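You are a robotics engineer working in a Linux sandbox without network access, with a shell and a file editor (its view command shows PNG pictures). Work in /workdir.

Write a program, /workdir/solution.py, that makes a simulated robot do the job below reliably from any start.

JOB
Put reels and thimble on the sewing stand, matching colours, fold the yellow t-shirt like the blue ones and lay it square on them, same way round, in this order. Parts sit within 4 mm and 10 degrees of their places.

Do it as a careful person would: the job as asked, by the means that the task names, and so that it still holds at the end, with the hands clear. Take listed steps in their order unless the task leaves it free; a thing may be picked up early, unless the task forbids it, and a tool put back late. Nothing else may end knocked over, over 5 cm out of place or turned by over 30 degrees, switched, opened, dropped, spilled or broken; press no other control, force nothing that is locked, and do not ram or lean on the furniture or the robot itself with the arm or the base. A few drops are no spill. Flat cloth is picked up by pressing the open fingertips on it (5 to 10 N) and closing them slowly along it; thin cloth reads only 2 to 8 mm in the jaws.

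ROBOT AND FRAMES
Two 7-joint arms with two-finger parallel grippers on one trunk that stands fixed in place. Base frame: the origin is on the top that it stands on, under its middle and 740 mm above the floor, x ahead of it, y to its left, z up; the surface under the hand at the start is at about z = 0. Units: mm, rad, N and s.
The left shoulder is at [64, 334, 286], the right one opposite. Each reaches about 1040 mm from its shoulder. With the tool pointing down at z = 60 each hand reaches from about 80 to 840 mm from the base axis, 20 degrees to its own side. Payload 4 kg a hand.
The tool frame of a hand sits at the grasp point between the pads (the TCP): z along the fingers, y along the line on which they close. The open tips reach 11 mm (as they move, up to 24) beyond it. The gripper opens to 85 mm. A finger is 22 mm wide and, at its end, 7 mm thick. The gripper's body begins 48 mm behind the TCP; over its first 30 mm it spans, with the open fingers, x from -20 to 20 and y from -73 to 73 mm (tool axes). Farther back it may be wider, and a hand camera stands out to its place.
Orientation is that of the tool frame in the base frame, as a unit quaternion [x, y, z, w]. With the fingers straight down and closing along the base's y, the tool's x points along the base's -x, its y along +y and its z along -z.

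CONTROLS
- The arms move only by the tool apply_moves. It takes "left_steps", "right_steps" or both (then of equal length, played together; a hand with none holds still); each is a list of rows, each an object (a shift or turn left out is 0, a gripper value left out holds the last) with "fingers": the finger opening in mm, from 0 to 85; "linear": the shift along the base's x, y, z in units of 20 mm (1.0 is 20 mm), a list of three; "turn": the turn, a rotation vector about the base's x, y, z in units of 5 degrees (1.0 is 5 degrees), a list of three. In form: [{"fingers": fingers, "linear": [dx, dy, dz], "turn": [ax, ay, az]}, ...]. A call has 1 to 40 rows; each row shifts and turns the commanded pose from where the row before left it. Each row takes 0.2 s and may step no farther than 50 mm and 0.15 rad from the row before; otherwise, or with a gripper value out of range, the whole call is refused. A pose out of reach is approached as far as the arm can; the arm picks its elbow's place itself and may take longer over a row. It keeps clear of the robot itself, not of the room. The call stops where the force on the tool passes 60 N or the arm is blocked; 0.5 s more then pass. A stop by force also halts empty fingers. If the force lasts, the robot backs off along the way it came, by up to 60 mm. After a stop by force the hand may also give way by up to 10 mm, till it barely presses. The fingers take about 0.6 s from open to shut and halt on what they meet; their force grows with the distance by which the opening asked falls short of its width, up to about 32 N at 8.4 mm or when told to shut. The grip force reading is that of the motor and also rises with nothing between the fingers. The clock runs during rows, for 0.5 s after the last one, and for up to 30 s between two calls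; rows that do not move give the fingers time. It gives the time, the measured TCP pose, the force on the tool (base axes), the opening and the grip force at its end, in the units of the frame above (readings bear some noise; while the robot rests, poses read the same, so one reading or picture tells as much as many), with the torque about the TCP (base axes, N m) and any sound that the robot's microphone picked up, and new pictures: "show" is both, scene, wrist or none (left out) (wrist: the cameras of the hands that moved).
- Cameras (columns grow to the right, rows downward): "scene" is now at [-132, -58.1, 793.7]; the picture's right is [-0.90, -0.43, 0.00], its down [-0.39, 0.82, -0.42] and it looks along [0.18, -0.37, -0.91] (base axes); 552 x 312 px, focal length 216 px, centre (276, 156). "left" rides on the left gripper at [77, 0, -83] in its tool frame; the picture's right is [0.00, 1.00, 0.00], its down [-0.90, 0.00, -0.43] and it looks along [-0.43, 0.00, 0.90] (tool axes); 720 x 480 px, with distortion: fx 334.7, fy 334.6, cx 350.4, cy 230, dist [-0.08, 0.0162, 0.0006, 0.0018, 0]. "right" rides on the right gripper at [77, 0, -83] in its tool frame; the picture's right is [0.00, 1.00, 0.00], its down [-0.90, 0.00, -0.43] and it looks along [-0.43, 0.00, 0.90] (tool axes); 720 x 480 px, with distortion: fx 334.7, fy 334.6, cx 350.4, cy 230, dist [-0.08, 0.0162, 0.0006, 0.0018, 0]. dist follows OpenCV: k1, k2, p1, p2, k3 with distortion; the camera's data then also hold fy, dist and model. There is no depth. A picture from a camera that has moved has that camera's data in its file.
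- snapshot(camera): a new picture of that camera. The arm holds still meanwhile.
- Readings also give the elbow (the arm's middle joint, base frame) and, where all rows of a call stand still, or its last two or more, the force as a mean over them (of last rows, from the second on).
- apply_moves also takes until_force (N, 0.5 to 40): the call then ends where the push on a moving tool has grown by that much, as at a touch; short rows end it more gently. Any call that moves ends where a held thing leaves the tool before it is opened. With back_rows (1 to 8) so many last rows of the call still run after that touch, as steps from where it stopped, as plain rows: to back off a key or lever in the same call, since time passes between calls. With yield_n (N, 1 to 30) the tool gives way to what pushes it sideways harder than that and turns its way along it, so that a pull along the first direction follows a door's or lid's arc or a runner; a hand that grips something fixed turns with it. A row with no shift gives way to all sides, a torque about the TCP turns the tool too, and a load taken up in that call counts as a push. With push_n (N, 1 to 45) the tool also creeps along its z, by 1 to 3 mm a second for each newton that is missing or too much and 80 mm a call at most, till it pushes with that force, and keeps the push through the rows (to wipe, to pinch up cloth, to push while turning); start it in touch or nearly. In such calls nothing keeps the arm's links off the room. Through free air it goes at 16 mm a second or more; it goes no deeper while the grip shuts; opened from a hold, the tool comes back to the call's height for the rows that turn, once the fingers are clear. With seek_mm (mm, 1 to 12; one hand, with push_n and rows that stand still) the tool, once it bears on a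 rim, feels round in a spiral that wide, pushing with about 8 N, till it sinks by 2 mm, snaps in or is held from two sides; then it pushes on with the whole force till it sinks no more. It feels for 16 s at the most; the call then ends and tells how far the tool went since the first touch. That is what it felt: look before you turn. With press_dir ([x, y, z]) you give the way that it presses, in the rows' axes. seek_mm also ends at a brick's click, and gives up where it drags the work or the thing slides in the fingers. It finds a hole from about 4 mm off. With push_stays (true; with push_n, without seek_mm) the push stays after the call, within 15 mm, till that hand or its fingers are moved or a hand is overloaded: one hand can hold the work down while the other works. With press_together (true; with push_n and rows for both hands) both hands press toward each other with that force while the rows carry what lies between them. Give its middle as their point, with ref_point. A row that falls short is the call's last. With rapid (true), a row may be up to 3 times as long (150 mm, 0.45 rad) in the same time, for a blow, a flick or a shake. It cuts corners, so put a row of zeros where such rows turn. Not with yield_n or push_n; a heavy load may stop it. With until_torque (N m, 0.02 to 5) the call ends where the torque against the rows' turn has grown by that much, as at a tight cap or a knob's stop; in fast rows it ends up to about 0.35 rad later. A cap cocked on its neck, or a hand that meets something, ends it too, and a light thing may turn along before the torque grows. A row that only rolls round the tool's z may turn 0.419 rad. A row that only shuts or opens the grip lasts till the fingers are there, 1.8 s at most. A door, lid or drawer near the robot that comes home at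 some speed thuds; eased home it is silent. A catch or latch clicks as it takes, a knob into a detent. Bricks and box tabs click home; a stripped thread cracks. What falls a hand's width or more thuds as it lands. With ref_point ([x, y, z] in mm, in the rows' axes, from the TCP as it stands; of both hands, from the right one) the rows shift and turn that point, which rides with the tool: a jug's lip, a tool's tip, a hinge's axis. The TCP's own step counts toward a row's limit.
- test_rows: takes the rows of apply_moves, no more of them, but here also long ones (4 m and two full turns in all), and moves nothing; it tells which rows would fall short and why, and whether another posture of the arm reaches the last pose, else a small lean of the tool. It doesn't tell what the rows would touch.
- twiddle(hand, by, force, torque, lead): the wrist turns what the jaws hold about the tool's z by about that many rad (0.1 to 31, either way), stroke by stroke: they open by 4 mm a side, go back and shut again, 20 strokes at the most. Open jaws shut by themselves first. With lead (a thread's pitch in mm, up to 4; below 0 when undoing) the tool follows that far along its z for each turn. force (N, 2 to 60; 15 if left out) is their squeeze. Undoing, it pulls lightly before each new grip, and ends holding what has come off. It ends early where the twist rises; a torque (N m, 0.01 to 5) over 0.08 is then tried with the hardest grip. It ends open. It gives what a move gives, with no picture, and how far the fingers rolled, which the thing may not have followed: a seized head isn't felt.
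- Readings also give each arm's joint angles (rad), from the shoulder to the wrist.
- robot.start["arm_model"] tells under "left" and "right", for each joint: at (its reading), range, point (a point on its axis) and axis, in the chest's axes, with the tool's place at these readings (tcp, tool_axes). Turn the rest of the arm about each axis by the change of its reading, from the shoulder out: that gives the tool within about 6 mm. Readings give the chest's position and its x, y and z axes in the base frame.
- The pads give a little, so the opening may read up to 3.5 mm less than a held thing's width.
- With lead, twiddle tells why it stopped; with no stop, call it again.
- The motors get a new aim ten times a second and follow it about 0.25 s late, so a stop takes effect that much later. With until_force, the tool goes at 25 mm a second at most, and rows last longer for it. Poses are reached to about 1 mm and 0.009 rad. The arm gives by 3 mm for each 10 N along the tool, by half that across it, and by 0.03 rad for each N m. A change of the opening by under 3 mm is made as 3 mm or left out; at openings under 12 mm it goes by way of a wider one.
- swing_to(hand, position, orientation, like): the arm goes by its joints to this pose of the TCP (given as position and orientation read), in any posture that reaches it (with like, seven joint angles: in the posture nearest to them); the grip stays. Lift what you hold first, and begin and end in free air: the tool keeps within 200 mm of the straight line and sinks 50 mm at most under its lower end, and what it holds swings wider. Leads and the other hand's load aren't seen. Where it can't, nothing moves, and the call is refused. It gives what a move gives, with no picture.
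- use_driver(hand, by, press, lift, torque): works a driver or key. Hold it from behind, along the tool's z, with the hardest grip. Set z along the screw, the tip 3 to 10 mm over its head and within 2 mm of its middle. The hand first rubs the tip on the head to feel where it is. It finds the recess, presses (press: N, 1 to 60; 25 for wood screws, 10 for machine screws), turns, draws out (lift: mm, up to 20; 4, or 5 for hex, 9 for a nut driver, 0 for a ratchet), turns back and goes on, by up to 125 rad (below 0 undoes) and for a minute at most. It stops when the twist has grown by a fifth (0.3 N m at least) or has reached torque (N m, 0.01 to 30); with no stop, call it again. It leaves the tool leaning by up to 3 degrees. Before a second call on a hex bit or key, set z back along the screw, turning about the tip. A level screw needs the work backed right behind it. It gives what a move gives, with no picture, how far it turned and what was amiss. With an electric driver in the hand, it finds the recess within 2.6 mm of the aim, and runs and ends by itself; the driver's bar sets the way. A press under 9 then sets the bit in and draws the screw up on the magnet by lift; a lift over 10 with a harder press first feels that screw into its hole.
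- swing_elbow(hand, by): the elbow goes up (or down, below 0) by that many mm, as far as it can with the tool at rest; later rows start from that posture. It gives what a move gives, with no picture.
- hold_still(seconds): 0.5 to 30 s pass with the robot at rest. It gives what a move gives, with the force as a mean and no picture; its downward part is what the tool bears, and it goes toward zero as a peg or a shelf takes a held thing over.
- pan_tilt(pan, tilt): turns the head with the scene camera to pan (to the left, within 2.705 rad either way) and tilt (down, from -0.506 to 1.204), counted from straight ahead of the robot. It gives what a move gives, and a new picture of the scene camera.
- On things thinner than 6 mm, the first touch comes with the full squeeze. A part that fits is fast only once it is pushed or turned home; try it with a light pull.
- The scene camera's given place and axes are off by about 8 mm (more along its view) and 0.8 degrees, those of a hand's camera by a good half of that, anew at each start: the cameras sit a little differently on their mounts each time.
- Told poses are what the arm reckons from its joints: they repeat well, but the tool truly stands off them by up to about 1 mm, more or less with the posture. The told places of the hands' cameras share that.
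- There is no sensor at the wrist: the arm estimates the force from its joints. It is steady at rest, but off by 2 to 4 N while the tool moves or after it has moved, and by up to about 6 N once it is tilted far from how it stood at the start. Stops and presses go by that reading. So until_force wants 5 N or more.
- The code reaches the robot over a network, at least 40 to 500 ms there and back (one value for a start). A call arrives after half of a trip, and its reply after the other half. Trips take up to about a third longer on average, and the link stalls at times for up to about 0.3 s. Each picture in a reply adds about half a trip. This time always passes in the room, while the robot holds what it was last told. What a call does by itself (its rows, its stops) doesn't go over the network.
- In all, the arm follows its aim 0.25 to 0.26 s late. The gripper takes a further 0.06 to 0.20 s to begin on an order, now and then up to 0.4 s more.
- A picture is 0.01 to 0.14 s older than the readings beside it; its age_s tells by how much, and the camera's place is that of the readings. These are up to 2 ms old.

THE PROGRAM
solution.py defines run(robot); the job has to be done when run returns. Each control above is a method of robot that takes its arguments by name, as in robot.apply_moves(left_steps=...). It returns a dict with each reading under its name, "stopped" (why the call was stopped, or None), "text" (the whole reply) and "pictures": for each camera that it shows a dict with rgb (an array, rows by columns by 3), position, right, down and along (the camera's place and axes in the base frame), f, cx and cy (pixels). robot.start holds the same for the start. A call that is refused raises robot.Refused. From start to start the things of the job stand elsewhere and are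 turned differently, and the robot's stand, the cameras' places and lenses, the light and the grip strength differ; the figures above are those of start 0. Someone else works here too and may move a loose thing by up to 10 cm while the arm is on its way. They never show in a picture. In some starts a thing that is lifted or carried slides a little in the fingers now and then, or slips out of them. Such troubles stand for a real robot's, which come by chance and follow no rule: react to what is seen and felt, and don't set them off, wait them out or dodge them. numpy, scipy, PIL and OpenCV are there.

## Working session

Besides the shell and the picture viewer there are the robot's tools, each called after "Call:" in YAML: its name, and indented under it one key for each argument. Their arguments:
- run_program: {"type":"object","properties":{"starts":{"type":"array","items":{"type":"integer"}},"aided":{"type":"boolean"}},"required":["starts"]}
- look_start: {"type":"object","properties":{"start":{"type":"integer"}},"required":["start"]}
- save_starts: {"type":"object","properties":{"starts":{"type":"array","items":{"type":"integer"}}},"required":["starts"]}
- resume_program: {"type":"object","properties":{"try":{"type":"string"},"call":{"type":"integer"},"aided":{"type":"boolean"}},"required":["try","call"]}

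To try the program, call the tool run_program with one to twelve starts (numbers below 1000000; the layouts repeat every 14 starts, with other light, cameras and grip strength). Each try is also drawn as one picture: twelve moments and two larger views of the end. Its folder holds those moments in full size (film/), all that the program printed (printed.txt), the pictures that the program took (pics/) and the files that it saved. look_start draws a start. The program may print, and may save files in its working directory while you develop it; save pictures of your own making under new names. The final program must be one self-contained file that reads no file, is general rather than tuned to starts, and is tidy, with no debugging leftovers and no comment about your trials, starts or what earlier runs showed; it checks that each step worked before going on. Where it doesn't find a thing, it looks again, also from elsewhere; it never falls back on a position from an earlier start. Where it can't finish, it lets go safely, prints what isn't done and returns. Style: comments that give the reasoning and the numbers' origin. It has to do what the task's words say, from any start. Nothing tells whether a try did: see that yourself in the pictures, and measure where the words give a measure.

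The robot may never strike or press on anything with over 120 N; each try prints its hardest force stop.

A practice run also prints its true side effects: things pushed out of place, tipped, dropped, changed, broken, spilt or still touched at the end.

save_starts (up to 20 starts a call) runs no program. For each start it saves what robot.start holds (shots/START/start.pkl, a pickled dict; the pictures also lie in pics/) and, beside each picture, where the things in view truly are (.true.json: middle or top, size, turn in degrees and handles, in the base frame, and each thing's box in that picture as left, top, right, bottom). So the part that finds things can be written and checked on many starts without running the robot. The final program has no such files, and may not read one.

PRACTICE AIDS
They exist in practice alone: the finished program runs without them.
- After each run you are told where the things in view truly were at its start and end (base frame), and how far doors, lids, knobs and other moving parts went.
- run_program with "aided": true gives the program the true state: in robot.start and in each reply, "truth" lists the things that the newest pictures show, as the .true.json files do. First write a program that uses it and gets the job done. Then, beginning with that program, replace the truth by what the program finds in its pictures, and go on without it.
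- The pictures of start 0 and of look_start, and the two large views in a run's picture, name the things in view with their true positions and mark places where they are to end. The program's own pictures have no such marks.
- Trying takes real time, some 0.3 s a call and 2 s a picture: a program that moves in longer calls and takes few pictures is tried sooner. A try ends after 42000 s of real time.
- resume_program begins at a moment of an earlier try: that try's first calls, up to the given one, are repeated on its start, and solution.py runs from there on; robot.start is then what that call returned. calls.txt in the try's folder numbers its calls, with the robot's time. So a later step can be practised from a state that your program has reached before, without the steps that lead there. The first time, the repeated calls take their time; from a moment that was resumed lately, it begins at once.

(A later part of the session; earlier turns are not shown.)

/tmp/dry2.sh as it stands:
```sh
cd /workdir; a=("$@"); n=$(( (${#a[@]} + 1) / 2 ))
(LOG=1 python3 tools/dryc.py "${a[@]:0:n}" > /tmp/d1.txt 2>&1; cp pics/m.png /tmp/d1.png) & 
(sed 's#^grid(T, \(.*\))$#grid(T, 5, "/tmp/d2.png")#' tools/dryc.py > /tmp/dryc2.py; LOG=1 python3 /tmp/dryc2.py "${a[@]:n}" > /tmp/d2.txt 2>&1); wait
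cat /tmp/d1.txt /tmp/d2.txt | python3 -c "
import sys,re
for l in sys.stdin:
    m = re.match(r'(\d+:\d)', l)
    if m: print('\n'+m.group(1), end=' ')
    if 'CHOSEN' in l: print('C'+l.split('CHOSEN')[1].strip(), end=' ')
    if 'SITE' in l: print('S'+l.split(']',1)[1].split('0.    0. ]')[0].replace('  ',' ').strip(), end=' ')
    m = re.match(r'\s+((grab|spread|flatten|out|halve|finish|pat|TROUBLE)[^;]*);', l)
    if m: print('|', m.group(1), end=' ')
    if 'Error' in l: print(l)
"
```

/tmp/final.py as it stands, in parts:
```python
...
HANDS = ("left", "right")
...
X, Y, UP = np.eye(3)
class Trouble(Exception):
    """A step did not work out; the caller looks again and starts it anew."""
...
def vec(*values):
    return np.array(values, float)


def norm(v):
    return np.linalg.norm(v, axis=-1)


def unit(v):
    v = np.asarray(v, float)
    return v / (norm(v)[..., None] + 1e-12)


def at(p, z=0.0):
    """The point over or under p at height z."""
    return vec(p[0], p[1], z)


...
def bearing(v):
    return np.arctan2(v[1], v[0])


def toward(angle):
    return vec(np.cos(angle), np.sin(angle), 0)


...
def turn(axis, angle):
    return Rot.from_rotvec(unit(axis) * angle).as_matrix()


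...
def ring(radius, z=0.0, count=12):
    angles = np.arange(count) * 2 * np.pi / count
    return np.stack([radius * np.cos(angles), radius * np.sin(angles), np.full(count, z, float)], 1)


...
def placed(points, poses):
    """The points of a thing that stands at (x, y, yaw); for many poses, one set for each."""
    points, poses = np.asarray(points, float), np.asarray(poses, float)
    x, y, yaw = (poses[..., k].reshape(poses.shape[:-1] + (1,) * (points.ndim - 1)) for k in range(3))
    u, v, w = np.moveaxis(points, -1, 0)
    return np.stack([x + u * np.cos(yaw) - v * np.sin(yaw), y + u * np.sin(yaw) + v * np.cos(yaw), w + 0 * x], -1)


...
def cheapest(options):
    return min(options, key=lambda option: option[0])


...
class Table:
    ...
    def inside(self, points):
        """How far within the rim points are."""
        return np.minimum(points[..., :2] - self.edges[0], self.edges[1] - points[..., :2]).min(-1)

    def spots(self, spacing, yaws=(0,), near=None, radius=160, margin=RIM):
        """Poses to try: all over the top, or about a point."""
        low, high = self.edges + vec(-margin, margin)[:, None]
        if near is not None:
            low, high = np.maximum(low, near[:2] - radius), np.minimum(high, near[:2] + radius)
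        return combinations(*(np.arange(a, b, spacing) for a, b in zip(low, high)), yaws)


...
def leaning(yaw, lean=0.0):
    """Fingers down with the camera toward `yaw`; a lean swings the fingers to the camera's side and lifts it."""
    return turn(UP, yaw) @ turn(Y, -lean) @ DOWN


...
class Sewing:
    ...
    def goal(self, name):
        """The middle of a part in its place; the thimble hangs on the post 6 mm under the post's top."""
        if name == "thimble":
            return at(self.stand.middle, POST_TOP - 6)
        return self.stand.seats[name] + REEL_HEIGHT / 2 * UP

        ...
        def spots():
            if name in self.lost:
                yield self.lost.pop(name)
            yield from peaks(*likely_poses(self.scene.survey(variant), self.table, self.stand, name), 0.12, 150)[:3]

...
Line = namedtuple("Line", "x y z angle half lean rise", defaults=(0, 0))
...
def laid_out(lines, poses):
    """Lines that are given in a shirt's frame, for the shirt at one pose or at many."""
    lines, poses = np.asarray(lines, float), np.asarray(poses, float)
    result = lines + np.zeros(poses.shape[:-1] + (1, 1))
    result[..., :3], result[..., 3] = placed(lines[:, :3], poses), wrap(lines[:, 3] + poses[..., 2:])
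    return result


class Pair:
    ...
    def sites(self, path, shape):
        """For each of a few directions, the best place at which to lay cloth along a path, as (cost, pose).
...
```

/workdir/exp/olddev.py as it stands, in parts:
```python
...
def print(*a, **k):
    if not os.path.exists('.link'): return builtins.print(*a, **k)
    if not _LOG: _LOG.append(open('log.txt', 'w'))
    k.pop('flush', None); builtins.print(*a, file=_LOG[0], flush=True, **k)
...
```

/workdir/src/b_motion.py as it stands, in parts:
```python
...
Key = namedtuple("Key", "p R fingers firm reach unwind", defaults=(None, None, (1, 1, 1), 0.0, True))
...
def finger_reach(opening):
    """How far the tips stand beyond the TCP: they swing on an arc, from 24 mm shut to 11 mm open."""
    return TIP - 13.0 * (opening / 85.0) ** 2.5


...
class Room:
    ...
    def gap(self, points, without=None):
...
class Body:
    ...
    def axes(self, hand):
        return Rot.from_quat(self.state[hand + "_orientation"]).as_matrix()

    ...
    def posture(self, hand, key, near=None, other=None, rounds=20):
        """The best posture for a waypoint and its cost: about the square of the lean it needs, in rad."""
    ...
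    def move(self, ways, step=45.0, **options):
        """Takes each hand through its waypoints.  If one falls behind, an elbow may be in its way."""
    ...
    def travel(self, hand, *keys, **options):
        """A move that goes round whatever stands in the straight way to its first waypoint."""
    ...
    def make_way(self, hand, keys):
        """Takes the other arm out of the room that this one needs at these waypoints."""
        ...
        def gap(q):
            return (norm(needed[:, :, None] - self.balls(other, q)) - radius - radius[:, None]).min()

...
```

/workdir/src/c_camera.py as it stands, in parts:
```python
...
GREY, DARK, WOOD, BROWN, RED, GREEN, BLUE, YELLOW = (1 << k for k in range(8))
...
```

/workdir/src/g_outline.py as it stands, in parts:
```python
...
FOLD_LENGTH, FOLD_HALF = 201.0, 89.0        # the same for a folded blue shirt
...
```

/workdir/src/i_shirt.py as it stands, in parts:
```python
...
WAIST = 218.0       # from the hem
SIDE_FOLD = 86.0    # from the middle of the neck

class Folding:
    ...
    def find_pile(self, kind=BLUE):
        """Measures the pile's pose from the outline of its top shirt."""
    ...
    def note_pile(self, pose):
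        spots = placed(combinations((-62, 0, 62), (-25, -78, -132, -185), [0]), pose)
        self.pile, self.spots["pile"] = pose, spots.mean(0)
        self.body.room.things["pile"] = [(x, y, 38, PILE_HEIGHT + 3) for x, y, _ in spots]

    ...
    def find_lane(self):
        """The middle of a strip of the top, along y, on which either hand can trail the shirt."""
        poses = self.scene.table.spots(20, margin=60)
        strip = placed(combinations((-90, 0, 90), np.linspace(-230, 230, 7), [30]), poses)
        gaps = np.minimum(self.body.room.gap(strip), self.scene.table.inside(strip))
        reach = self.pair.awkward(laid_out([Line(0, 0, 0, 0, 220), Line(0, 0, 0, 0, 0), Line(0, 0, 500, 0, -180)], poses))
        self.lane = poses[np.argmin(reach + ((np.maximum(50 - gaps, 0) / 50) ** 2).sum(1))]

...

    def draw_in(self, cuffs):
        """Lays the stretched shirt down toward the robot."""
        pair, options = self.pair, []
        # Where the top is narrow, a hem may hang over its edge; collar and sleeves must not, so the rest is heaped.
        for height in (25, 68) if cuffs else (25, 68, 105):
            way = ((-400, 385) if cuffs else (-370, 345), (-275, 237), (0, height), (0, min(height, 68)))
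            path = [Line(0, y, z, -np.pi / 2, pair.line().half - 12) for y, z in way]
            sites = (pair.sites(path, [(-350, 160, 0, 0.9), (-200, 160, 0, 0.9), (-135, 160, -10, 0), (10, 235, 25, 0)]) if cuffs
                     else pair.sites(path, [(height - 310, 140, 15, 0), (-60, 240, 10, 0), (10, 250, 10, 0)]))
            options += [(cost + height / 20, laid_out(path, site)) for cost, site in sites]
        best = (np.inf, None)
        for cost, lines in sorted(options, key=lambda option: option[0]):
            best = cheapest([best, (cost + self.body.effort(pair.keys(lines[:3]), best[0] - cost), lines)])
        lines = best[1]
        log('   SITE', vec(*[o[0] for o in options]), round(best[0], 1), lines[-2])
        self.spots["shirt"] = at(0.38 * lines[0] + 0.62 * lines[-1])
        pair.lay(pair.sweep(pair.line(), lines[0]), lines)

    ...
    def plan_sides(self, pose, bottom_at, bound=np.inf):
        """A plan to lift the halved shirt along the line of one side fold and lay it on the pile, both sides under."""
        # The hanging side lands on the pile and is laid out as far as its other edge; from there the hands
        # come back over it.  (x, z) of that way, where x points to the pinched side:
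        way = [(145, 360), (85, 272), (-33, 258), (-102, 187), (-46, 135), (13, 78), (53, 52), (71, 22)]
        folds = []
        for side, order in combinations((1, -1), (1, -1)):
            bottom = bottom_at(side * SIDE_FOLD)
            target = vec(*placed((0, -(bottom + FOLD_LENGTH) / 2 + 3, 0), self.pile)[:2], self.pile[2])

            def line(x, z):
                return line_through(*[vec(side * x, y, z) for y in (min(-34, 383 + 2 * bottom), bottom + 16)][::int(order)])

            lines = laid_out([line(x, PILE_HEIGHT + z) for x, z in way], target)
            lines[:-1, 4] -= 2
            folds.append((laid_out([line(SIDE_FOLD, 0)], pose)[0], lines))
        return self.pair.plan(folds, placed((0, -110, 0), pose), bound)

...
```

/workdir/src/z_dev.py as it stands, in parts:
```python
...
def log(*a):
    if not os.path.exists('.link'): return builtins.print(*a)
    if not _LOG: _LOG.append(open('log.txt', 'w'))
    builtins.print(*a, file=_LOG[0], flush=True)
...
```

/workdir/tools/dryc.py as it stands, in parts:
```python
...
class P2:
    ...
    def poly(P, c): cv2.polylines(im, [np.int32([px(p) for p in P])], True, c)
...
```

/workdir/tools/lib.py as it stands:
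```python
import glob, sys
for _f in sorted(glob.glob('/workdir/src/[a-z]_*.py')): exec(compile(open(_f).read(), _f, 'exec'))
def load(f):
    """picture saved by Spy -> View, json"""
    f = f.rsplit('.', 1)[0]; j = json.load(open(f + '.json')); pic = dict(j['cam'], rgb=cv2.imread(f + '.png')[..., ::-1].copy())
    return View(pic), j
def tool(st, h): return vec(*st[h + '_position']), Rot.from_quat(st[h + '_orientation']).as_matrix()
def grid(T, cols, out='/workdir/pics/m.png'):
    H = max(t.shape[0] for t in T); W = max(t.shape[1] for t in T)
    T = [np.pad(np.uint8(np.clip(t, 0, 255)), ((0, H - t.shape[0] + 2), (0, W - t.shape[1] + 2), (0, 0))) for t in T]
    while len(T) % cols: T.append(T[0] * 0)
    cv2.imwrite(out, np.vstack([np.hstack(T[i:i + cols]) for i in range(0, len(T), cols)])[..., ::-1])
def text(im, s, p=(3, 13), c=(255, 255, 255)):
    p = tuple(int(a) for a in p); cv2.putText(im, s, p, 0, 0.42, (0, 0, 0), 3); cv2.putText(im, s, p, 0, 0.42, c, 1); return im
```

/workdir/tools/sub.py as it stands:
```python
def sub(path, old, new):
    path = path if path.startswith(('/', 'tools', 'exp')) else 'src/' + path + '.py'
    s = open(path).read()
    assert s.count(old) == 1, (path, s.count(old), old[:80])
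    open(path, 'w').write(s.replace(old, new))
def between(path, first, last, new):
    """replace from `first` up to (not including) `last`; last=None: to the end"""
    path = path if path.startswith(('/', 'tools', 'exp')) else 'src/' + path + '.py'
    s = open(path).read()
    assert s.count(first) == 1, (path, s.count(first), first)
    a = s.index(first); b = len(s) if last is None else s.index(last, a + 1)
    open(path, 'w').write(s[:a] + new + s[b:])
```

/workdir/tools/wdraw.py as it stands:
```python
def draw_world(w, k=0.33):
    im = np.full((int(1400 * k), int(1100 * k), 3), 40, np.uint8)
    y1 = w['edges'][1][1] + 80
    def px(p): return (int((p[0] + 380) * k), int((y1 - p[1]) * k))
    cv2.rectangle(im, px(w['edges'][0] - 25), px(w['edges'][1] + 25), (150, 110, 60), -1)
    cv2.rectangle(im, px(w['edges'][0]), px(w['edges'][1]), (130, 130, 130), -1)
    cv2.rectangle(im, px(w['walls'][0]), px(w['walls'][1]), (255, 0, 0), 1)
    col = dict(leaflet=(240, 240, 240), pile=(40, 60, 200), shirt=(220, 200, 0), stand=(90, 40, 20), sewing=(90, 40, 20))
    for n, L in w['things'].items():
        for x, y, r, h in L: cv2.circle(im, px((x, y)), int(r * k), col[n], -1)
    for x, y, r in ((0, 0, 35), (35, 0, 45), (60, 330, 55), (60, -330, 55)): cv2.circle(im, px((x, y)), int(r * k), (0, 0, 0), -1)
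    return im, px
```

View /workdir/pics/m.png

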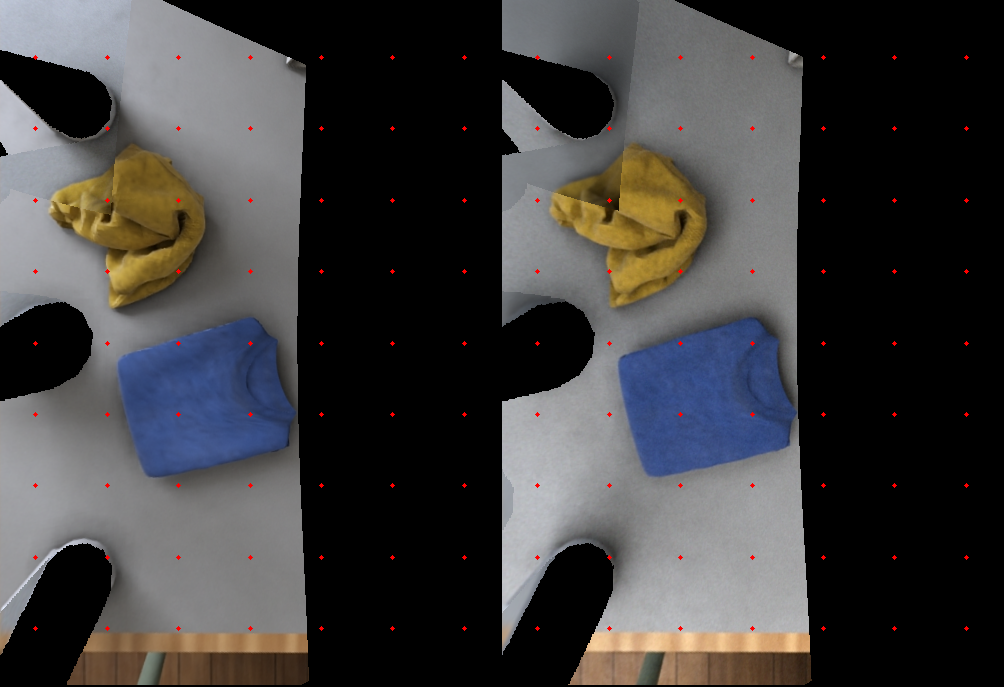

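```bash
cd /workdir && cat tools/dryc.py tools/world.py; cat tools/fake.py | head -70
```

```text
"""dry run of the cloth moves with a made-up shirt"""
exec(open('/workdir/tools/lib.py').read()); exec(open('/workdir/tools/fake.py').read()); exec(open('/workdir/tools/wdraw.py').read())
W = pickle.load(open('/workdir/tools/worlds.pkl', 'rb')); T = []
if not os.environ.get('LOG'): log = lambda *a: None
class P2:
    def __init__(s, views, middle, kind, *a): s.points = END[0] + ring(3)
    def depth(s, p): return p[:, 0] * 0 + 40
    def inner(s, d): return s.points
    def span(s, pose, x): return [-7], [-205]
    def flaws(s, *a): return {'a': 0}
    rim = np.zeros((3, 3))
    middle = np.zeros(3)
SKIRT = -mirrored((SHIRT_HALF, 0), (SHIRT_HALF, -218), (130, -218), (SHIRT_HALF, -245), (200, -245), (200, -348)); Patch = P2; END = [0]
FULL = np.vstack([mirrored((52, 11), (150, -39), (245, -99), (205, -165)), [(160, -171, 0), (155, -209, 0), (-155, -209, 0), (-160, -171, 0)]])
for arg in sys.argv[1:]:
    s, v = map(int, arg.split(':')); w = W[s]; f = Fake(s); t0 = time.time()
    rp = f.reply; f.reply = lambda text='': dict(rp(text), pictures={} if os.environ.get('LOG') == '2' else {h: None for h in HANDS})
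    sc = Scene.__new__(Scene); b = sc.body = Body(f); sc.eyes = Eyes.__new__(Eyes); sc.eyes.view = lambda *a: None
    sc.table = tb = Table.__new__(Table); tb.edges, tb.walls, tb.middle = w['edges'], w['walls'], at(w['edges'].mean(0))
    b.room.low, b.room.high = tb.walls; b.room.things = dict(w['things']); f.room = b.room
    b.room.things['stand'] = [(*w['things']['stand'][0][:2], 72, 90)]
    sc.survey(); f.t = 0; f.bad = []
    if os.environ.get('LOG'):
        cl = b.call
        def call(c, **k):
            r = cl(c, **k); who = [x.name for x in traceback.extract_stack() if x.name not in ('call', 'play', 'move', 'shift', 'grip', 'travel', 'raise_elbow')][-1]
            print(c[:5], who, len(k.get('left_steps', k.get('right_steps', []))), round(f.t), *[f'{np.int_(b.position(h)).tolist()} {np.round(b.joints(h), 1).tolist()}'.replace(', ', ',') for h in HANDS], r['text'][6:].replace('\n', ' ')); return r
        b.call = call
    sc.cloth = {'shirt': np.mean(w['things']['shirt'], 0)}; F = Folding(sc)
    F.note_pile(w['pile'].copy()); heap = F.roughly('shirt'); im, px = draw_world(dict(w, things=b.room.things))
    def poly(P, c): cv2.polylines(im, [np.int32([px(p) for p in P])], True, c)
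    LAY = []; lay = F.pair.lay; F.pair.lay = lambda r, L: (LAY.append(L), lay(r, L))
    tr = F.trail
    def trail(hand, length): END[0] = F.lane - SIDE[hand] * (20 if length < 400 else 220) * Y; return tr(hand, length)
    F.trail = trail
    def stretch():
        b.move(F.pair.keys([F.aloft(272 if not LAY else 205)])); return 500
    F.stretch = stretch
    def stage(n):
        print(' ', n, round(f.t), *f.bad, end=';'); f.bad = []
    print(arg, end='')
    try:
        sc.look_at(at(placed((0, -103, 0), F.pile), 42), 0, 400, aims=(.2, .2)); F.find_pile = lambda *a: F.note_pile(F.pile + at(F.spots['pile'] - placed((0, -FOLD_LENGTH / 2, 0), F.pile))); F.prepare(); stage('out'); sc.overlook(heap); poly([F.lane + 230 * Y, F.lane - 230 * Y], (0, 0, 0)); END[0] = heap
        h = F.grab(P2(0, 0, 0)); stage('grab'); F.spread(h); stage('spread')
        L = LAY[-1]; u = unit(at(L[-1] - L[0])); sd = (1, -1)[v % 2]; vv = np.cross(UP, u) * sd; m = at(L[-1]); cut = 0.8 * (L[-2][2] - 25)
        poly([m + 255 * vv, m - 255 * vv, m - 110 * vv - (280 - cut) * u, m + 90 * vv - (220 - cut) * u], (255, 255, 0))
        neck = m + 95 * vv - (205 - cut) * u; pose = vec(*neck[:2], bearing(-0.79 * u + 0.61 * vv) - np.pi / 2); p = P2(0, 0, 0); p.middle = m - 120 * u
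        p.on_sleeve = lambda pose, aim, free: placed((np.sign(aim[0]) * 180, -62, 0), pose); n = len(LAY)
        sc.overlook(F.spots['shirt']); F.flatten(p, pose, 1 if np.sin(pose[2]) > 0 else -1); stage('flatten'); poly(placed(FULL, pose), (0, 255, 255))
        L = LAY[-1]; u = unit(at(L[-1] - L[0])); pose = vec(*(at(L[-1]) - (348 - 0.8 * (L[-2][2] - 25)) * u)[:2], bearing(u) - np.pi / 2); poly(placed(SKIRT, pose), (0, 128, 255))
        sc.overlook(F.spots['shirt']); F.halve(pose, np.array([(-138, 0, 0), (138, 0, 0)], float)); stage('halve')
        L = LAY[-1]; u = unit(at(L[0] - L[-1])); pose = vec(*(at(L[-1]) + 201 * u)[:2], bearing(u) - np.pi / 2); poly(placed(FULL, pose), (255, 0, 255))
        sc.overlook(F.spots['shirt']); F.neat(0); F.finish(p, pose); stage("finish"); F.neat(0); F.pat(); stage("pat"); F.neat(0); F.push(F.home, YELLOW); stage('out'); L = LAY[-1]
        for h, c in zip(HANDS, ((255, 0, 0), (0, 255, 0))): cv2.circle(im, px(ends(L[-1], h)), 4, c, -1)
    except Trouble as e: stage('TROUBLE ' + str(e))
    print(' cpu', round(time.time() - t0)); T.append(text(im[:, 60:], arg))
grid(T, 5 if len(T) != 12 else 4)
"""adds layouts to worlds.pkl from a try's survey pictures"""
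import sys; A = sys.argv[1:]
exec(open('/workdir/tools/ortho.py').read().split("if __name__")[0]); W = pickle.load(open('/workdir/tools/worlds.pkl', 'rb'))
for d in A:
    R = replay('/workdir/runs/' + d); V = [getview(r) for r in R[:7]]; tb = Table(V); sc = Scene.__new__(Scene); sc.table = tb; sc.body = R[0][4].body; room = sc.body.room
    lf = find_leaflet(V, tb); rows = ((25, 30, 75), (75, 35, 170), (150, 50, 270))
    room.things['leaflet'] = [(*placed((along, back, 0), lf)[:2], radius, height) for back, radius, height in rows for along in range(-180, 181, 45)]
    for v in V: v.cover(placed(LEAFLET_BULK, lf))
    sc.note_cloth(V[3:]); st = find_stand(V[3:], tb); room.things['stand'] = [(*st.middle[:2], 64, 60)]
    t = R[6][3]['truth']['folded blue t-shirt']; g = [r for r in R if r[2] == 'pile'][0]
    pile = Patch([getview(g)], vec(*t['centre']), BLUE, 38, 260).match(FOLDED, 4)[0]
    W[int(d.split('start')[1]) % 14] = dict(edges=tb.edges, walls=tb.walls, things=dict(room.things), pile=pile); print(d, pile, t, st.middle)
pickle.dump(W, open('/workdir/tools/worlds.pkl', 'wb'))
"""Offline kinematic stand-in for the robot (min-norm IK with clamping); exec after the src files."""
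class Fake:
    class Refused(Exception): pass
    def __init__(s, start, verbose=True):
        s.start = pickle.load(open(f'/workdir/shots/{start}/start.pkl', 'rb')); s.verbose = verbose
        th = {}
        for c in ('scene', 'left', 'right'):
            for t in json.load(open(f'/workdir/shots/{start}/pics/000_{c}.true.json'))['things']: th[(t['name'], t['centre'][2])] = t
        s.start['truth'] = list(th.values())
        s.arm = {h: Arm(h, s.start['arm_model'][h], vec(*s.start['chest position'])) for h in HANDS}
        s.q = {h: vec(*s.start[h + '_joint angles']) for h in HANDS}; s.w = {h: 85. for h in HANDS}; s.t = 0; s.bad = []; s.room = None
    def reply(s, text=''):
        r = dict(stopped=None, text='time_s' + text, time_s=s.t, pictures={})
        for h in HANDS:
            p, R, _ = s.arm[h].pose(s.q[h])
            r.update({h + '_position': p.tolist(), h + '_orientation': Rot.from_matrix(R).as_quat().tolist(), h + '_joint angles': s.q[h].tolist(),
                      h + '_grip_width': max(s.w[h], 3.), h + '_ft_force': [0, 0, 0]})
        return r
    def track(s, h, p, R):
        a = s.arm[h]; q = s.q[h].copy(); P = np.vstack([np.zeros(7), 1e-5 * np.eye(7)])
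        for _ in range(12):
            t, M, _b = a.poses(q + P)
            e = np.hstack([(p - t) / 1000, Rot.from_matrix(R @ M.transpose(0, 2, 1)).as_rotvec() * 0.5])
            if norm(e[0]) < 1e-4: break
            J = -(e[1:] - e[0]).T / 1e-5
            d = J.T @ np.linalg.solve(J @ J.T + 1e-4 * np.eye(6), e[0])
            lock = (q + d > a.limits[:, 1]) & (q >= a.limits[:, 1]) | (q + d < a.limits[:, 0]) & (q <= a.limits[:, 0])
            J[:, lock] = 0; d = J.T @ np.linalg.solve(J @ J.T + 1e-4 * np.eye(6), e[0])
            q = np.clip(q + np.clip(d, -.3, .3), *a.limits.T)
        dq = np.abs(q - s.q[h]).max(); s.q[h] = q
        return norm(e[0, :3]) * 1000, norm(e[0, 3:]) * 2, dq
    def apply_moves(s, left_steps=None, right_steps=None, **kw):
        rows = {h: r for h, r in zip(HANDS, (left_steps, right_steps)) if r}
        cmd = {h: s.arm[h].pose(s.q[h])[:2] for h in rows}; text = ''; gap = 1e9; wgap = 1e9; jump = 0
        for i in range(len(next(iter(rows.values())))):
            dt = 0.2
            for h, r in rows.items():
                d = vec(*r[i].get('linear', (0, 0, 0))) * 20; w = np.radians(vec(*r[i].get('turn', (0, 0, 0))) * 5); k = 3 if kw.get('rapid') else 1
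                assert norm(d) <= 50 * k and norm(w) <= .15 * k and len(r) <= 40
                s.w[h] = r[i].get('fingers', s.w[h])
                cmd[h] = cmd[h][0] + d, Rot.from_rotvec(w).as_matrix() @ cmd[h][1]
                ep, er, dq = s.track(h, *cmd[h]); dt = max(dt, dq / 0.8); jump = max(jump, dq)
                if (ep > 3 or er > .03) and 'SHORT' not in text: text += f'\nSHORT {h} row {i} {ep:.0f}mm {er:.2f}rad q={np.round(s.q[h], 2).tolist()}'
            s.t += dt
            B = [s.arm[h].pose(s.q[h])[2] for h in HANDS]; rad = s.arm['left'].radius
            G = norm(B[0][:, None] - B[1]) - rad[:, None] - rad
            if G.min() < gap: gap = G.min(); gw = '%d/%d' % np.unravel_index(G.argmin(), G.shape)
            for h, b in zip(HANDS, B) if s.room else ():
                G = (np.minimum(s.room.gap(b), b[:, 2]) - rad)[1:-2]
                if G.min() < wgap: wgap = G.min(); ww = f'{h[0]}{G.argmin() + 1}@' + ','.join(str(int(a)) for a in b[G.argmin() + 1])
        if gap < 20: text += f'\nARMS {gap:.0f} {gw}'
        if wgap < 0: text += f'\nROOM {wgap:.0f} {ww}'
        if jump > .6: text += f'\nJUMP {jump:.1f}'
        if text: s.bad.append(text.replace('\n', ' '))
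        s.t += .6; r = s.reply(text)
        if 'until_force' in kw: r['stopped'] = 'the force on the tool changed by as much as was asked'
        return r
    def hold_still(s, **k): return s.reply()
    def pan_tilt(s, **k): return s.reply()
    def snapshot(s, **k): return dict(stopped=None, text='taken', pictures={})
    def swing_elbow(s, hand, by):
        p, R, _ = s.arm[hand].pose(s.q[hand]); s.q[hand] = s.arm[hand].elbow_up(p, R); s.track(hand, p, R); s.t += 1.5; return s.reply()
    def swing_to(s, hand, position, orientation, like):
        s.q[hand] = vec(*like); s.track(hand, vec(*position), Rot.from_quat(orientation).as_matrix()); s.t += 5; return s.reply()
```

```bash
cd /workdir && python3 - <<'EOF'
exec(open('tools/sub.py').read())
between('i_shirt', "    def draw_in(self, cuffs):", "        best = (np.inf, None)\n        for cost, lines in sorted(options", '''    def beds(self, half, cuffs):
        """Ways to lay the stretched shirt down toward the robot, as (cost, lines)."""
        # Where the top is narrow, a hem may hang over its edge; collar and sleeves must not, so the rest is heaped.
        for height in (25, 68) if cuffs else (25, 68, 105):
            way = ((-400, 385) if cuffs else (-370, 345), (-275, 237), (0, height), (0, min(height, 68)))
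            path = [Line(0, y, z, -np.pi / 2, half - 12) for y, z in way]
            shape = ([(-350, 160, 0, 0.9), (-200, 160, 0, 0.9), (-135, 160, -10, 0), (10, 235, 25, 0)] if cuffs
                     else [(height - 310, 140, 15, 0), (-60, 240, 10, 0), (10, 250, 10, 0)])
            yield from ((cost + height / 20, laid_out(path, site)) for cost, site in self.pair.sites(path, shape))

    def draw_in(self, cuffs):
        pair, options = self.pair, list(self.beds(self.pair.line().half, cuffs))
''')
sub('i_shirt', "SIDE_FOLD = 86.0 ", "SIDE_FOLD = 85.0 ")
sub('i_shirt', "[(145, 360), (85, 272), (-33, 258), (-102, 187), (-46, 135), (13, 78), (53, 52), (71, 22)]", "[(152, 360), (92, 272), (-26, 258), (-97, 187), (-43, 135), (14, 78), (52, 52), (68, 22)]")
EOF
cat > /tmp/a.py <<'EOF'
src=open('/workdir/tools/dryc.py').read(); sys_argv=__import__('sys').argv
pre,rest=src.split("for arg in sys.argv[1:]:"); exec(pre)
import textwrap
for arg in sys.argv[1:]:
    exec(textwrap.dedent(rest.split("    def poly(P, c)")[0]))
    pose=F.pile.copy(); axes=turn(UP,pose[2]).T
    for d,e in ([(0,0),(100,0),(130,0),(160,0),(190,0),(220,0),(190,80)] if s==7 else [(0,0)]):
        F.note_pile(pose+d*axes[0]+e*axes[1]); t=time.time()
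        a=cheapest(F.beds(230,True)); c=cheapest(F.beds(265,False)); F.find_lane()
        o=''
        if s==7:
            r=F.plan_sides(vec(340,100,np.pi/2),lambda x:-205); o=f'finish {r[0]:.1f} {r[3][-1][[0,1,3]]}'
        print(s,d,e,np.int_(F.spots['pile'][:2]),f'flat {a[0]:.1f} {a[1][-2][:4]} spread {c[0]:.1f} {c[1][-2][:4]} lane {F.lane[:2]}',o,round(time.time()-t))
EOF
python3 /tmp/a.py 7:0 & python3 /tmp/a.py 0:0 3:0 4:0 8:0 11:0 12:0; wait
```

```text
0 0 0 [321  64] flat 2.5 [ 140.5 -317.5   25.     0. ] spread 1.5 [ 155.5 -302.5   25.     0. ] lane [ 255.5 -302.5]  5
3 0 0 [240 -10] flat 3.3 [ 233.5 -366.5   25.     0.5] spread 4.1 [ 218.5 -366.5   25.     0.5] lane [ 378.5 -271.5]  6
4 0 0 [266 -17] flat 5.3 [ 286.5 -404.5   25.     0.7] spread 4.9 [ 256.5 -374.5   68.     0.5] lane [ 411.5 -284.5]  6
8 0 0 [241  66] flat 3.3 [ 128.5 -321.5   25.     0. ] spread 2.1 [ 128.5 -306.5   25.     0. ] lane [ 273.5 -311.5]  4
11 0 0 [220  95] flat 7.5 [ 162.5 -317.5   25.     0.2] spread 4.9 [ 147.5 -287.5   68.     0. ] lane [ 237.5 -282.5]  4
12 0 0 [235  46] flat 2.5 [ 219.5 -321.5   25.     0.5] spread 3.3 [ 219.5 -336.5   25.     0.5] lane [ 344.5 -311.5]  5
7 0 0 [250 -82] flat 20.3 [180.5 246.5  68.   -0.5] spread 19.7 [270.5  21.5  68.    0. ] lane [490.5 -23.5] finish 6.3 [ 261.8 -149.2    1.8] 11
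7 100 0 [ 269 -180] flat 3.5 [195.5 156.5  25.   -0.2] spread 9.3 [165.5 141.5  68.   -0.2] lane [510.5  36.5] finish 6.1 [ 255.2 -113.8   -1.4] 11
7 130 0 [ 274 -209] flat 3.3 [195.5 156.5  25.   -0.2] spread 4.8 [180.5 141.5  25.   -0.2] lane [510.5  16.5] finish 7.1 [ 285.4 -277.     1.8] 10
7 160 0 [ 279 -239] flat 3.3 [195.5 156.5  25.   -0.2] spread 2.5 [195.5 126.5  25.   -0.2] lane [490.5  56.5] finish 5.5 [ 266.1 -172.8   -1.4] 10
7 190 0 [ 285 -268] flat 3.3 [195.5 156.5  25.   -0.2] spread 2.4 [210.5 126.5  25.   -0.2] lane [290.5 116.5] finish 6.7 [ 271.6 -202.3    1.8] 10
7 220 0 [ 290 -298] flat 3.3 [195.5 156.5  25.   -0.2] spread 2.4 [210.5 126.5  25.   -0.2] lane [330.5  96.5] finish 9.4 [ 301.8 -365.5   -1.4] 11
7 190 80 [ 364 -254] flat 3.3 [195.5 156.5  25.   -0.2] spread 2.4 [210.5 126.5  25.   -0.2] lane [290.5 116.5] finish 5.7 [ 350.2 -187.7    1.8] 10
```

```bash
cd /workdir && python3 - <<'EOF'
exec(open('tools/sub.py').read())
between('i_shirt', "    def push(self, goal, kind):", "    # ---- spreading", '''    def stroke(self, middle, shift):
        """How to slide the pile from a place along one of its axes: (cost, hand, waypoints).
        Two fingertips on the lower shirt's side keep it square."""
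        body, length, along = self.body, norm(shift), unit(shift)
        # The fingers lean so that they stay clear of a shirt on top; their corners are 10 mm ahead then.
        touch = middle - (12 + (FOLD_HALF if abs(along @ toward(self.pile[2])) > 0.7 else FOLD_LENGTH / 2)) * along
        keys = [Key(at(touch + d * along, z), leaning(bearing(along), 0.55), 85, (25, 2, 25), finger_reach(85), z > 20)
                for d, z in ((-30, 130), (-30, 9), (length, 9), (length - 30, 9), (length - 30, 130))]
        del body.room.things["pile"]
        options = [(sum(body.posture(h, key)[1] for key in keys), h, keys) for h in HANDS]
        self.note_pile(self.pile)
        return cheapest(options)

    def push(self, goal, kind):
        """Slides the pile, whose top shirt has this colour, till its middle is near a goal."""
        body = self.body
        for _ in range(5):
            middle, axes = placed((0, -FOLD_LENGTH / 2, 0), self.pile), turn(UP, self.pile[2]).T[:2]
            shift = max(((goal - middle) @ axis * axis for axis in axes), key=norm)
            cost, hand, keys = self.stroke(middle, shift)
            log('   PUSH', hand, shift, round(cost, 2))
            if norm(shift) < 28 or cost > 2:
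                return
            body.make_way(hand, keys)
            body.travel(hand, keys[0])
            del body.room.things["pile"]
            self.spots["pile"] = middle + shift
            try:
                body.move({hand: keys[1:]}, step=14)
            finally:
                self.note_pile(self.pile + shift)
                self.find_pile(kind)
        raise Trouble("the pile does not slide as it should")

    def parking(self):
        """Where the pile is best kept for the time of the work."""
        near, far = sorted((at(arm.shoulder) for arm in self.body.arm.values()), key=lambda foot: norm(foot - self.home))
        # Beyond an arm's foot it is out of the other arm's reach: 88 cm, with the fingers leaning by 45 degrees.
        if norm(far - self.home) > 880 or (abs(self.home[1]) > abs(near[1]) and self.home[0] < near[0] + 130):
            return near + (190, 205 * np.sign(near[1]), 0)
        # Otherwise it only goes aside where the spread shirt would lie on something, which costs 15 or more.
        pose, middle = self.pile, self.spots["pile"]
        options = [(cheapest(self.beds(230, True))[0] - 10, middle)]
        for shift in placed(ring(150, count=4), (0, 0, pose[2])) if options[0][0] > 0 else ():
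            if min(self.scene.table.inside(middle + shift), self.body.room.gap(middle + shift, "pile")) > 130:
                strain = self.stroke(middle, shift)[0] + self.stroke(middle + shift, -shift)[0]
                self.note_pile(pose + shift)
                options.append((cheapest(self.beds(230, True))[0] + 10 * strain ** 2, middle + shift))
        self.note_pile(pose)
        log('   PARKING', [(round(c, 1), p) for c, p in options])
        return cheapest(options)[1]

    def prepare(self):
        self.find_pile()
        if self.home is None:
            self.home = self.spots["pile"]
        self.push(self.parking(), BLUE)
        self.find_lane()

''')
EOF
sed -i 's/F.find_pile = lambda \*a: F.note_pile(F.pile + at(F.spots\[.pile.\] - placed((0, -FOLD_LENGTH \/ 2, 0), F.pile)))/F.find_pile = lambda *a: F.note_pile(F.pile)/' tools/dryc.py
bash /tmp/dry2.sh 7:0 5:0 7:1 10:0; echo; grep -h "PARKING\|PUSH" /tmp/d1.txt /tmp/d2.txt
```

```text
7:0 | out 15 | grab 42 S4.1 [180.5 126.5 25.  -0.2 260. | spread 68 C0.2 -0.89 S3.7 [195.5 186.5 25.  -0.2 193. | flatten 97 C5.3 [-1.6  1.6] [570.5  81.5  -0.2] | halve 121 C6.8 [1.6 1.6] [463.8  19.5  -1.8] [ 264.3 -163.     1.8] | finish 179 | pat 223 | out 250 
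5:0 | out 10 | grab 38 S10.4 [ 162.5 -143.5 105.   0.2 260.   0.   0. ] | spread 63 C2.3 -0.42 S10.9 [162.5 -53.5 25.  0.2 193. | flatten 88 C15.0 [-1.6  1.6] [342.5  51.5   0.2] | halve 109 C6.2 [ 1.6 -1.6] [275.1 -51.9  -1.3] [234.3 463.3  -1.4] | finish 167  ARMS 20 13/13 | pat 209 | out 227 
7:1 | out 15 | grab 42 S4.1 [180.5 126.5 25.  -0.2 260. | spread 68 C0.7 0.42 S3.6 [195.5 186.5 25.  -0.2 193. | flatten 92 C5.2 [-1.6  1.6] [495.5 171.5   0.7] | halve 112 C6.5 [1.6 1.6] [481.8  48.8  -0.9] [ 264.3 -163.     1.8] | finish 165 | pat 208 | out 232 
10:0 | out 28 | grab 54 S10.1 [170.5 156.5 105.  -0.2 260. | spread 79 C1.5 -0.89 S10.9 [170.5 -53.5 25.  0.2 193. | flatten 105 C17.4 [-1.6  1.6] [350.5  51.5   0.2] | halve 126 C11.9 [-1.6 -1.6] [243.8 113.5   1.8] [278.3 597.1   1.2] | finish 182  ARMS 6 9/11 | pat 220 | out 244 
   PARKING [(np.float64(10.3), array([250.9, -82.1,   0. ])), (np.float64(6.5), array([ 278.1, -229.6,    0. ])), (np.float64(35.8), array([398.3, -54.8,   0. ])), (np.float64(32.3), array([223.6,  65.4,   0. ]))]
   PUSH right [  27.3 -147.5    0. ] 0.0
   PUSH left [-4.4 -0.8 -0. ] 0.1
   PUSH right [-27.3 147.5  -0. ] 0.55
   PUSH left [-4.4 -0.8 -0. ] 0.0
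   PUSH left [  9.7 -55.   -0. ] 0.04
   PUSH left [33.3  5.9 -0. ] 8.89
   PUSH right [-9.7 55.   0. ] 0.0
   PUSH left [ 4.4  0.8 -0. ] 0.66
   PARKING [(np.float64(10.3), array([250.9, -82.1,   0. ])), (np.float64(6.5), array([ 278.1, -229.6,    0. ])), (np.float64(35.8), array([398.3, -54.8,   0. ])), (np.float64(32.3), array([223.6,  65.4,   0. ]))]
   PUSH right [  27.3 -147.5    0. ] 0.0
   PUSH left [-4.4 -0.8 -0. ] 0.1
   PUSH right [-27.3 147.5  -0. ] 0.55
   PUSH left [-4.4 -0.8 -0. ] 0.0
   PUSH left [162.5 -57.4  -0. ] 0.22
   PUSH right [ 9.3 26.4  0. ] 0.13
   PUSH left [ 0. -0. -0.] 1.1
   PUSH left [-158.3   55.9    0. ] 0.02
   PUSH left [ -9.3 -26.4  -0. ] 1.22
   PUSH left [-0.  0.  0.] 0.56
```

```bash
cd /workdir && python3 - <<'EOF'
exec(open('tools/sub.py').read())
sub('i_shirt', """            self.spots["pile"] = middle + shift
""", "")
sub('i_shirt', "options = [(cheapest(self.beds(230, True))[0] - 10, middle)]", "options = [(cheapest(self.beds(245, True))[0] - 8, middle)]")
sub('i_shirt', "(cheapest(self.beds(230, True))[0] + 10 * strain ** 2,", "(cheapest(self.beds(245, True))[0] + 4 * strain ** 2,")
sub('i_shirt', """        gaps = np.minimum(self.body.room.gap(strip), self.scene.table.inside(strip))
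""", """        hands = placed([(x, side * y, z) for side in (1, -1) for x, y, z in ((0, 270, 200), (40, 330, 285), (50, 450, 330))], poses)
        gaps = np.hstack([np.minimum(self.body.room.gap(strip), self.scene.table.inside(strip)), self.body.room.gap(hands) - 50])
""")
EOF
sed -i 's/\[(0,0),(100,0),(130,0),(160,0),(190,0),(220,0),(190,80)\]/[(0,0),(150,0),(170,0)]/; s/beds(230/beds(245/' /tmp/a.py; python3 /tmp/a.py 7:0 1:0 2:0 6:0 & python3 /tmp/a.py 0:0 3:0 4:0 8:0 11:0 12:0; wait
```

```text
0 0 0 [321  64] flat 2.4 [ 140.5 -302.5   25.     0. ] spread 1.5 [ 155.5 -302.5   25.     0. ] lane [ 255.5 -302.5]  5
3 0 0 [240 -10] flat 3.4 [ 233.5 -366.5   25.     0.5] spread 4.1 [ 218.5 -366.5   25.     0.5] lane [ 378.5 -271.5]  5
4 0 0 [266 -17] flat 5.2 [ 286.5 -404.5   25.     0.7] spread 4.9 [ 256.5 -374.5   68.     0.5] lane [ 411.5 -284.5]  6
8 0 0 [241  66] flat 3.1 [ 128.5 -321.5   25.     0. ] spread 2.1 [ 128.5 -306.5   25.     0. ] lane [ 273.5 -311.5]  4
11 0 0 [220  95] flat 7.8 [ 162.5 -317.5   25.     0.2] spread 4.9 [ 147.5 -287.5   68.     0. ] lane [ 237.5 -282.5]  4
12 0 0 [235  46] flat 2.7 [ 234.5 -321.5   25.     0.5] spread 3.3 [ 219.5 -336.5   25.     0.5] lane [ 344.5 -311.5]  6
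7 0 0 [250 -82] flat 26.1 [ 255.5 -233.5   68.     0. ] spread 19.7 [270.5  21.5  68.    0. ] lane [ 490.5 -143.5] finish 6.3 [ 261.8 -149.2    1.8] 11
7 150 0 [ 278 -229] flat 3.4 [195.5 141.5  25.   -0.2] spread 3.0 [195.5 141.5  25.   -0.2] lane [250.5 156.5] finish 6.6 [ 264.3 -163.     1.8] 11
7 170 0 [ 281 -249] flat 3.4 [195.5 141.5  25.   -0.2] spread 2.4 [210.5 126.5  25.   -0.2] lane [290.5 136.5] finish 5.1 [ 267.9 -182.6   -1.4] 11
1 0 0 [327  53] flat 3.6 [ 136.5 -261.5   25.     0. ] spread 4.0 [ 256.5 -291.5   68.     0.5] lane [ 391.5 -311.5]  6
2 0 0 [287  70] flat 2.1 [ 188.5 -276.5   25.     0.2] spread 1.8 [ 218.5 -321.5   25.     0.2] lane [ 318.5 -311.5]  6
6 0 0 [255  96] flat 1.9 [ 144.5 -306.5   25.     0. ] spread 1.4 [ 159.5 -291.5   25.     0. ] lane [ 364.5 -291.5]  6
```

```bash
cd /workdir && sed -i 's/ring(150, count=4)/ring(170, count=4)/' src/i_shirt.py && bash /tmp/dry2.sh 7:0 7:1; echo; grep -h "PARKING\|PUSH" /tmp/d1.txt; grep "SHORT\|ARMS\|ROOM\|JUMP" /tmp/d1.txt /tmp/d2.txt | cut -c1-250; grep " push " /tmp/d1.txt | cut -c1-200
```

```text
7:0 | out 15 | grab 42 S2.9 [195.5 126.5 25.  -0.2 260. | spread 71 C0.6 -0.89 S3.6 [195.5 96.5 25.  -0.2 193. | flatten 99 C2.8 [-1.6  1.6] [570.5  66.5  -0.2] | halve 120 C5.1 [-1.6 -1.6] [463.8   4.5   1.3] [ 267.9 -182.6   -1.4] | finish 178 | pat 225 | out 251 
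7:1 | out 15 | grab 42 S2.9 [195.5 126.5 25.  -0.2 260. | spread 71 C1.1 0.42 S3.6 [195.5 96.5 25.  -0.2 193. | flatten 94 C2.9 [-1.6  1.6] [495.5  66.5  -0.5] | halve 113 C6.6 [-1.6 -1.6] [377.3  30.9   1.1] [ 267.9 -182.6   -1.4] | finish 173 | pat 220 | out 244 
   PARKING [(np.float64(18.1), array([250.9, -82.1,   0. ])), (np.float64(4.6), array([ 281.8, -249.2,    0. ])), (np.float64(34.7), array([418. , -51.1,   0. ])), (np.float64(16.8), array([219.9,  85.1,   0. ]))]
   PUSH right [  30.9 -167.2    0. ] 0.0
   PUSH left [-4.4 -0.8 -0. ] 0.59
   PUSH right [-30.9 167.2  -0. ] 0.54
   PUSH left [-4.4 -0.8 -0. ] 0.0
apply push 5 7 [339,682,379] [-1.0,0.3,-0.2,1.2,0.1,1.6,-0.1] [230,53,139] [1.4,0.8,0.2,1.4,0.1,1.5,-2.7] 
apply push 36 15 [339,682,379] [-1.0,0.3,-0.2,1.2,0.1,1.6,-0.1] [261,-113,139] [1.4,0.5,0.3,1.9,0.2,1.1,-2.6] 
swing push 0 241 [489,197,379] [0.4,0.3,0.1,1.2,-0.0,1.6,0.0] [418,-239,361] [0.2,0.5,0.0,1.2,-0.0,1.9,2.9] 
apply push 11 243 [489,197,379] [0.4,0.3,0.1,1.2,-0.0,1.6,0.0] [311,-382,139] [-0.4,0.5,0.3,2.1,-0.5,1.1,2.9] 
apply push 36 251 [489,197,379] [0.4,0.3,0.1,1.2,-0.0,1.6,0.0] [280,-215,139] [-0.4,0.3,-0.3,2.4,-0.7,0.7,2.5] 
```

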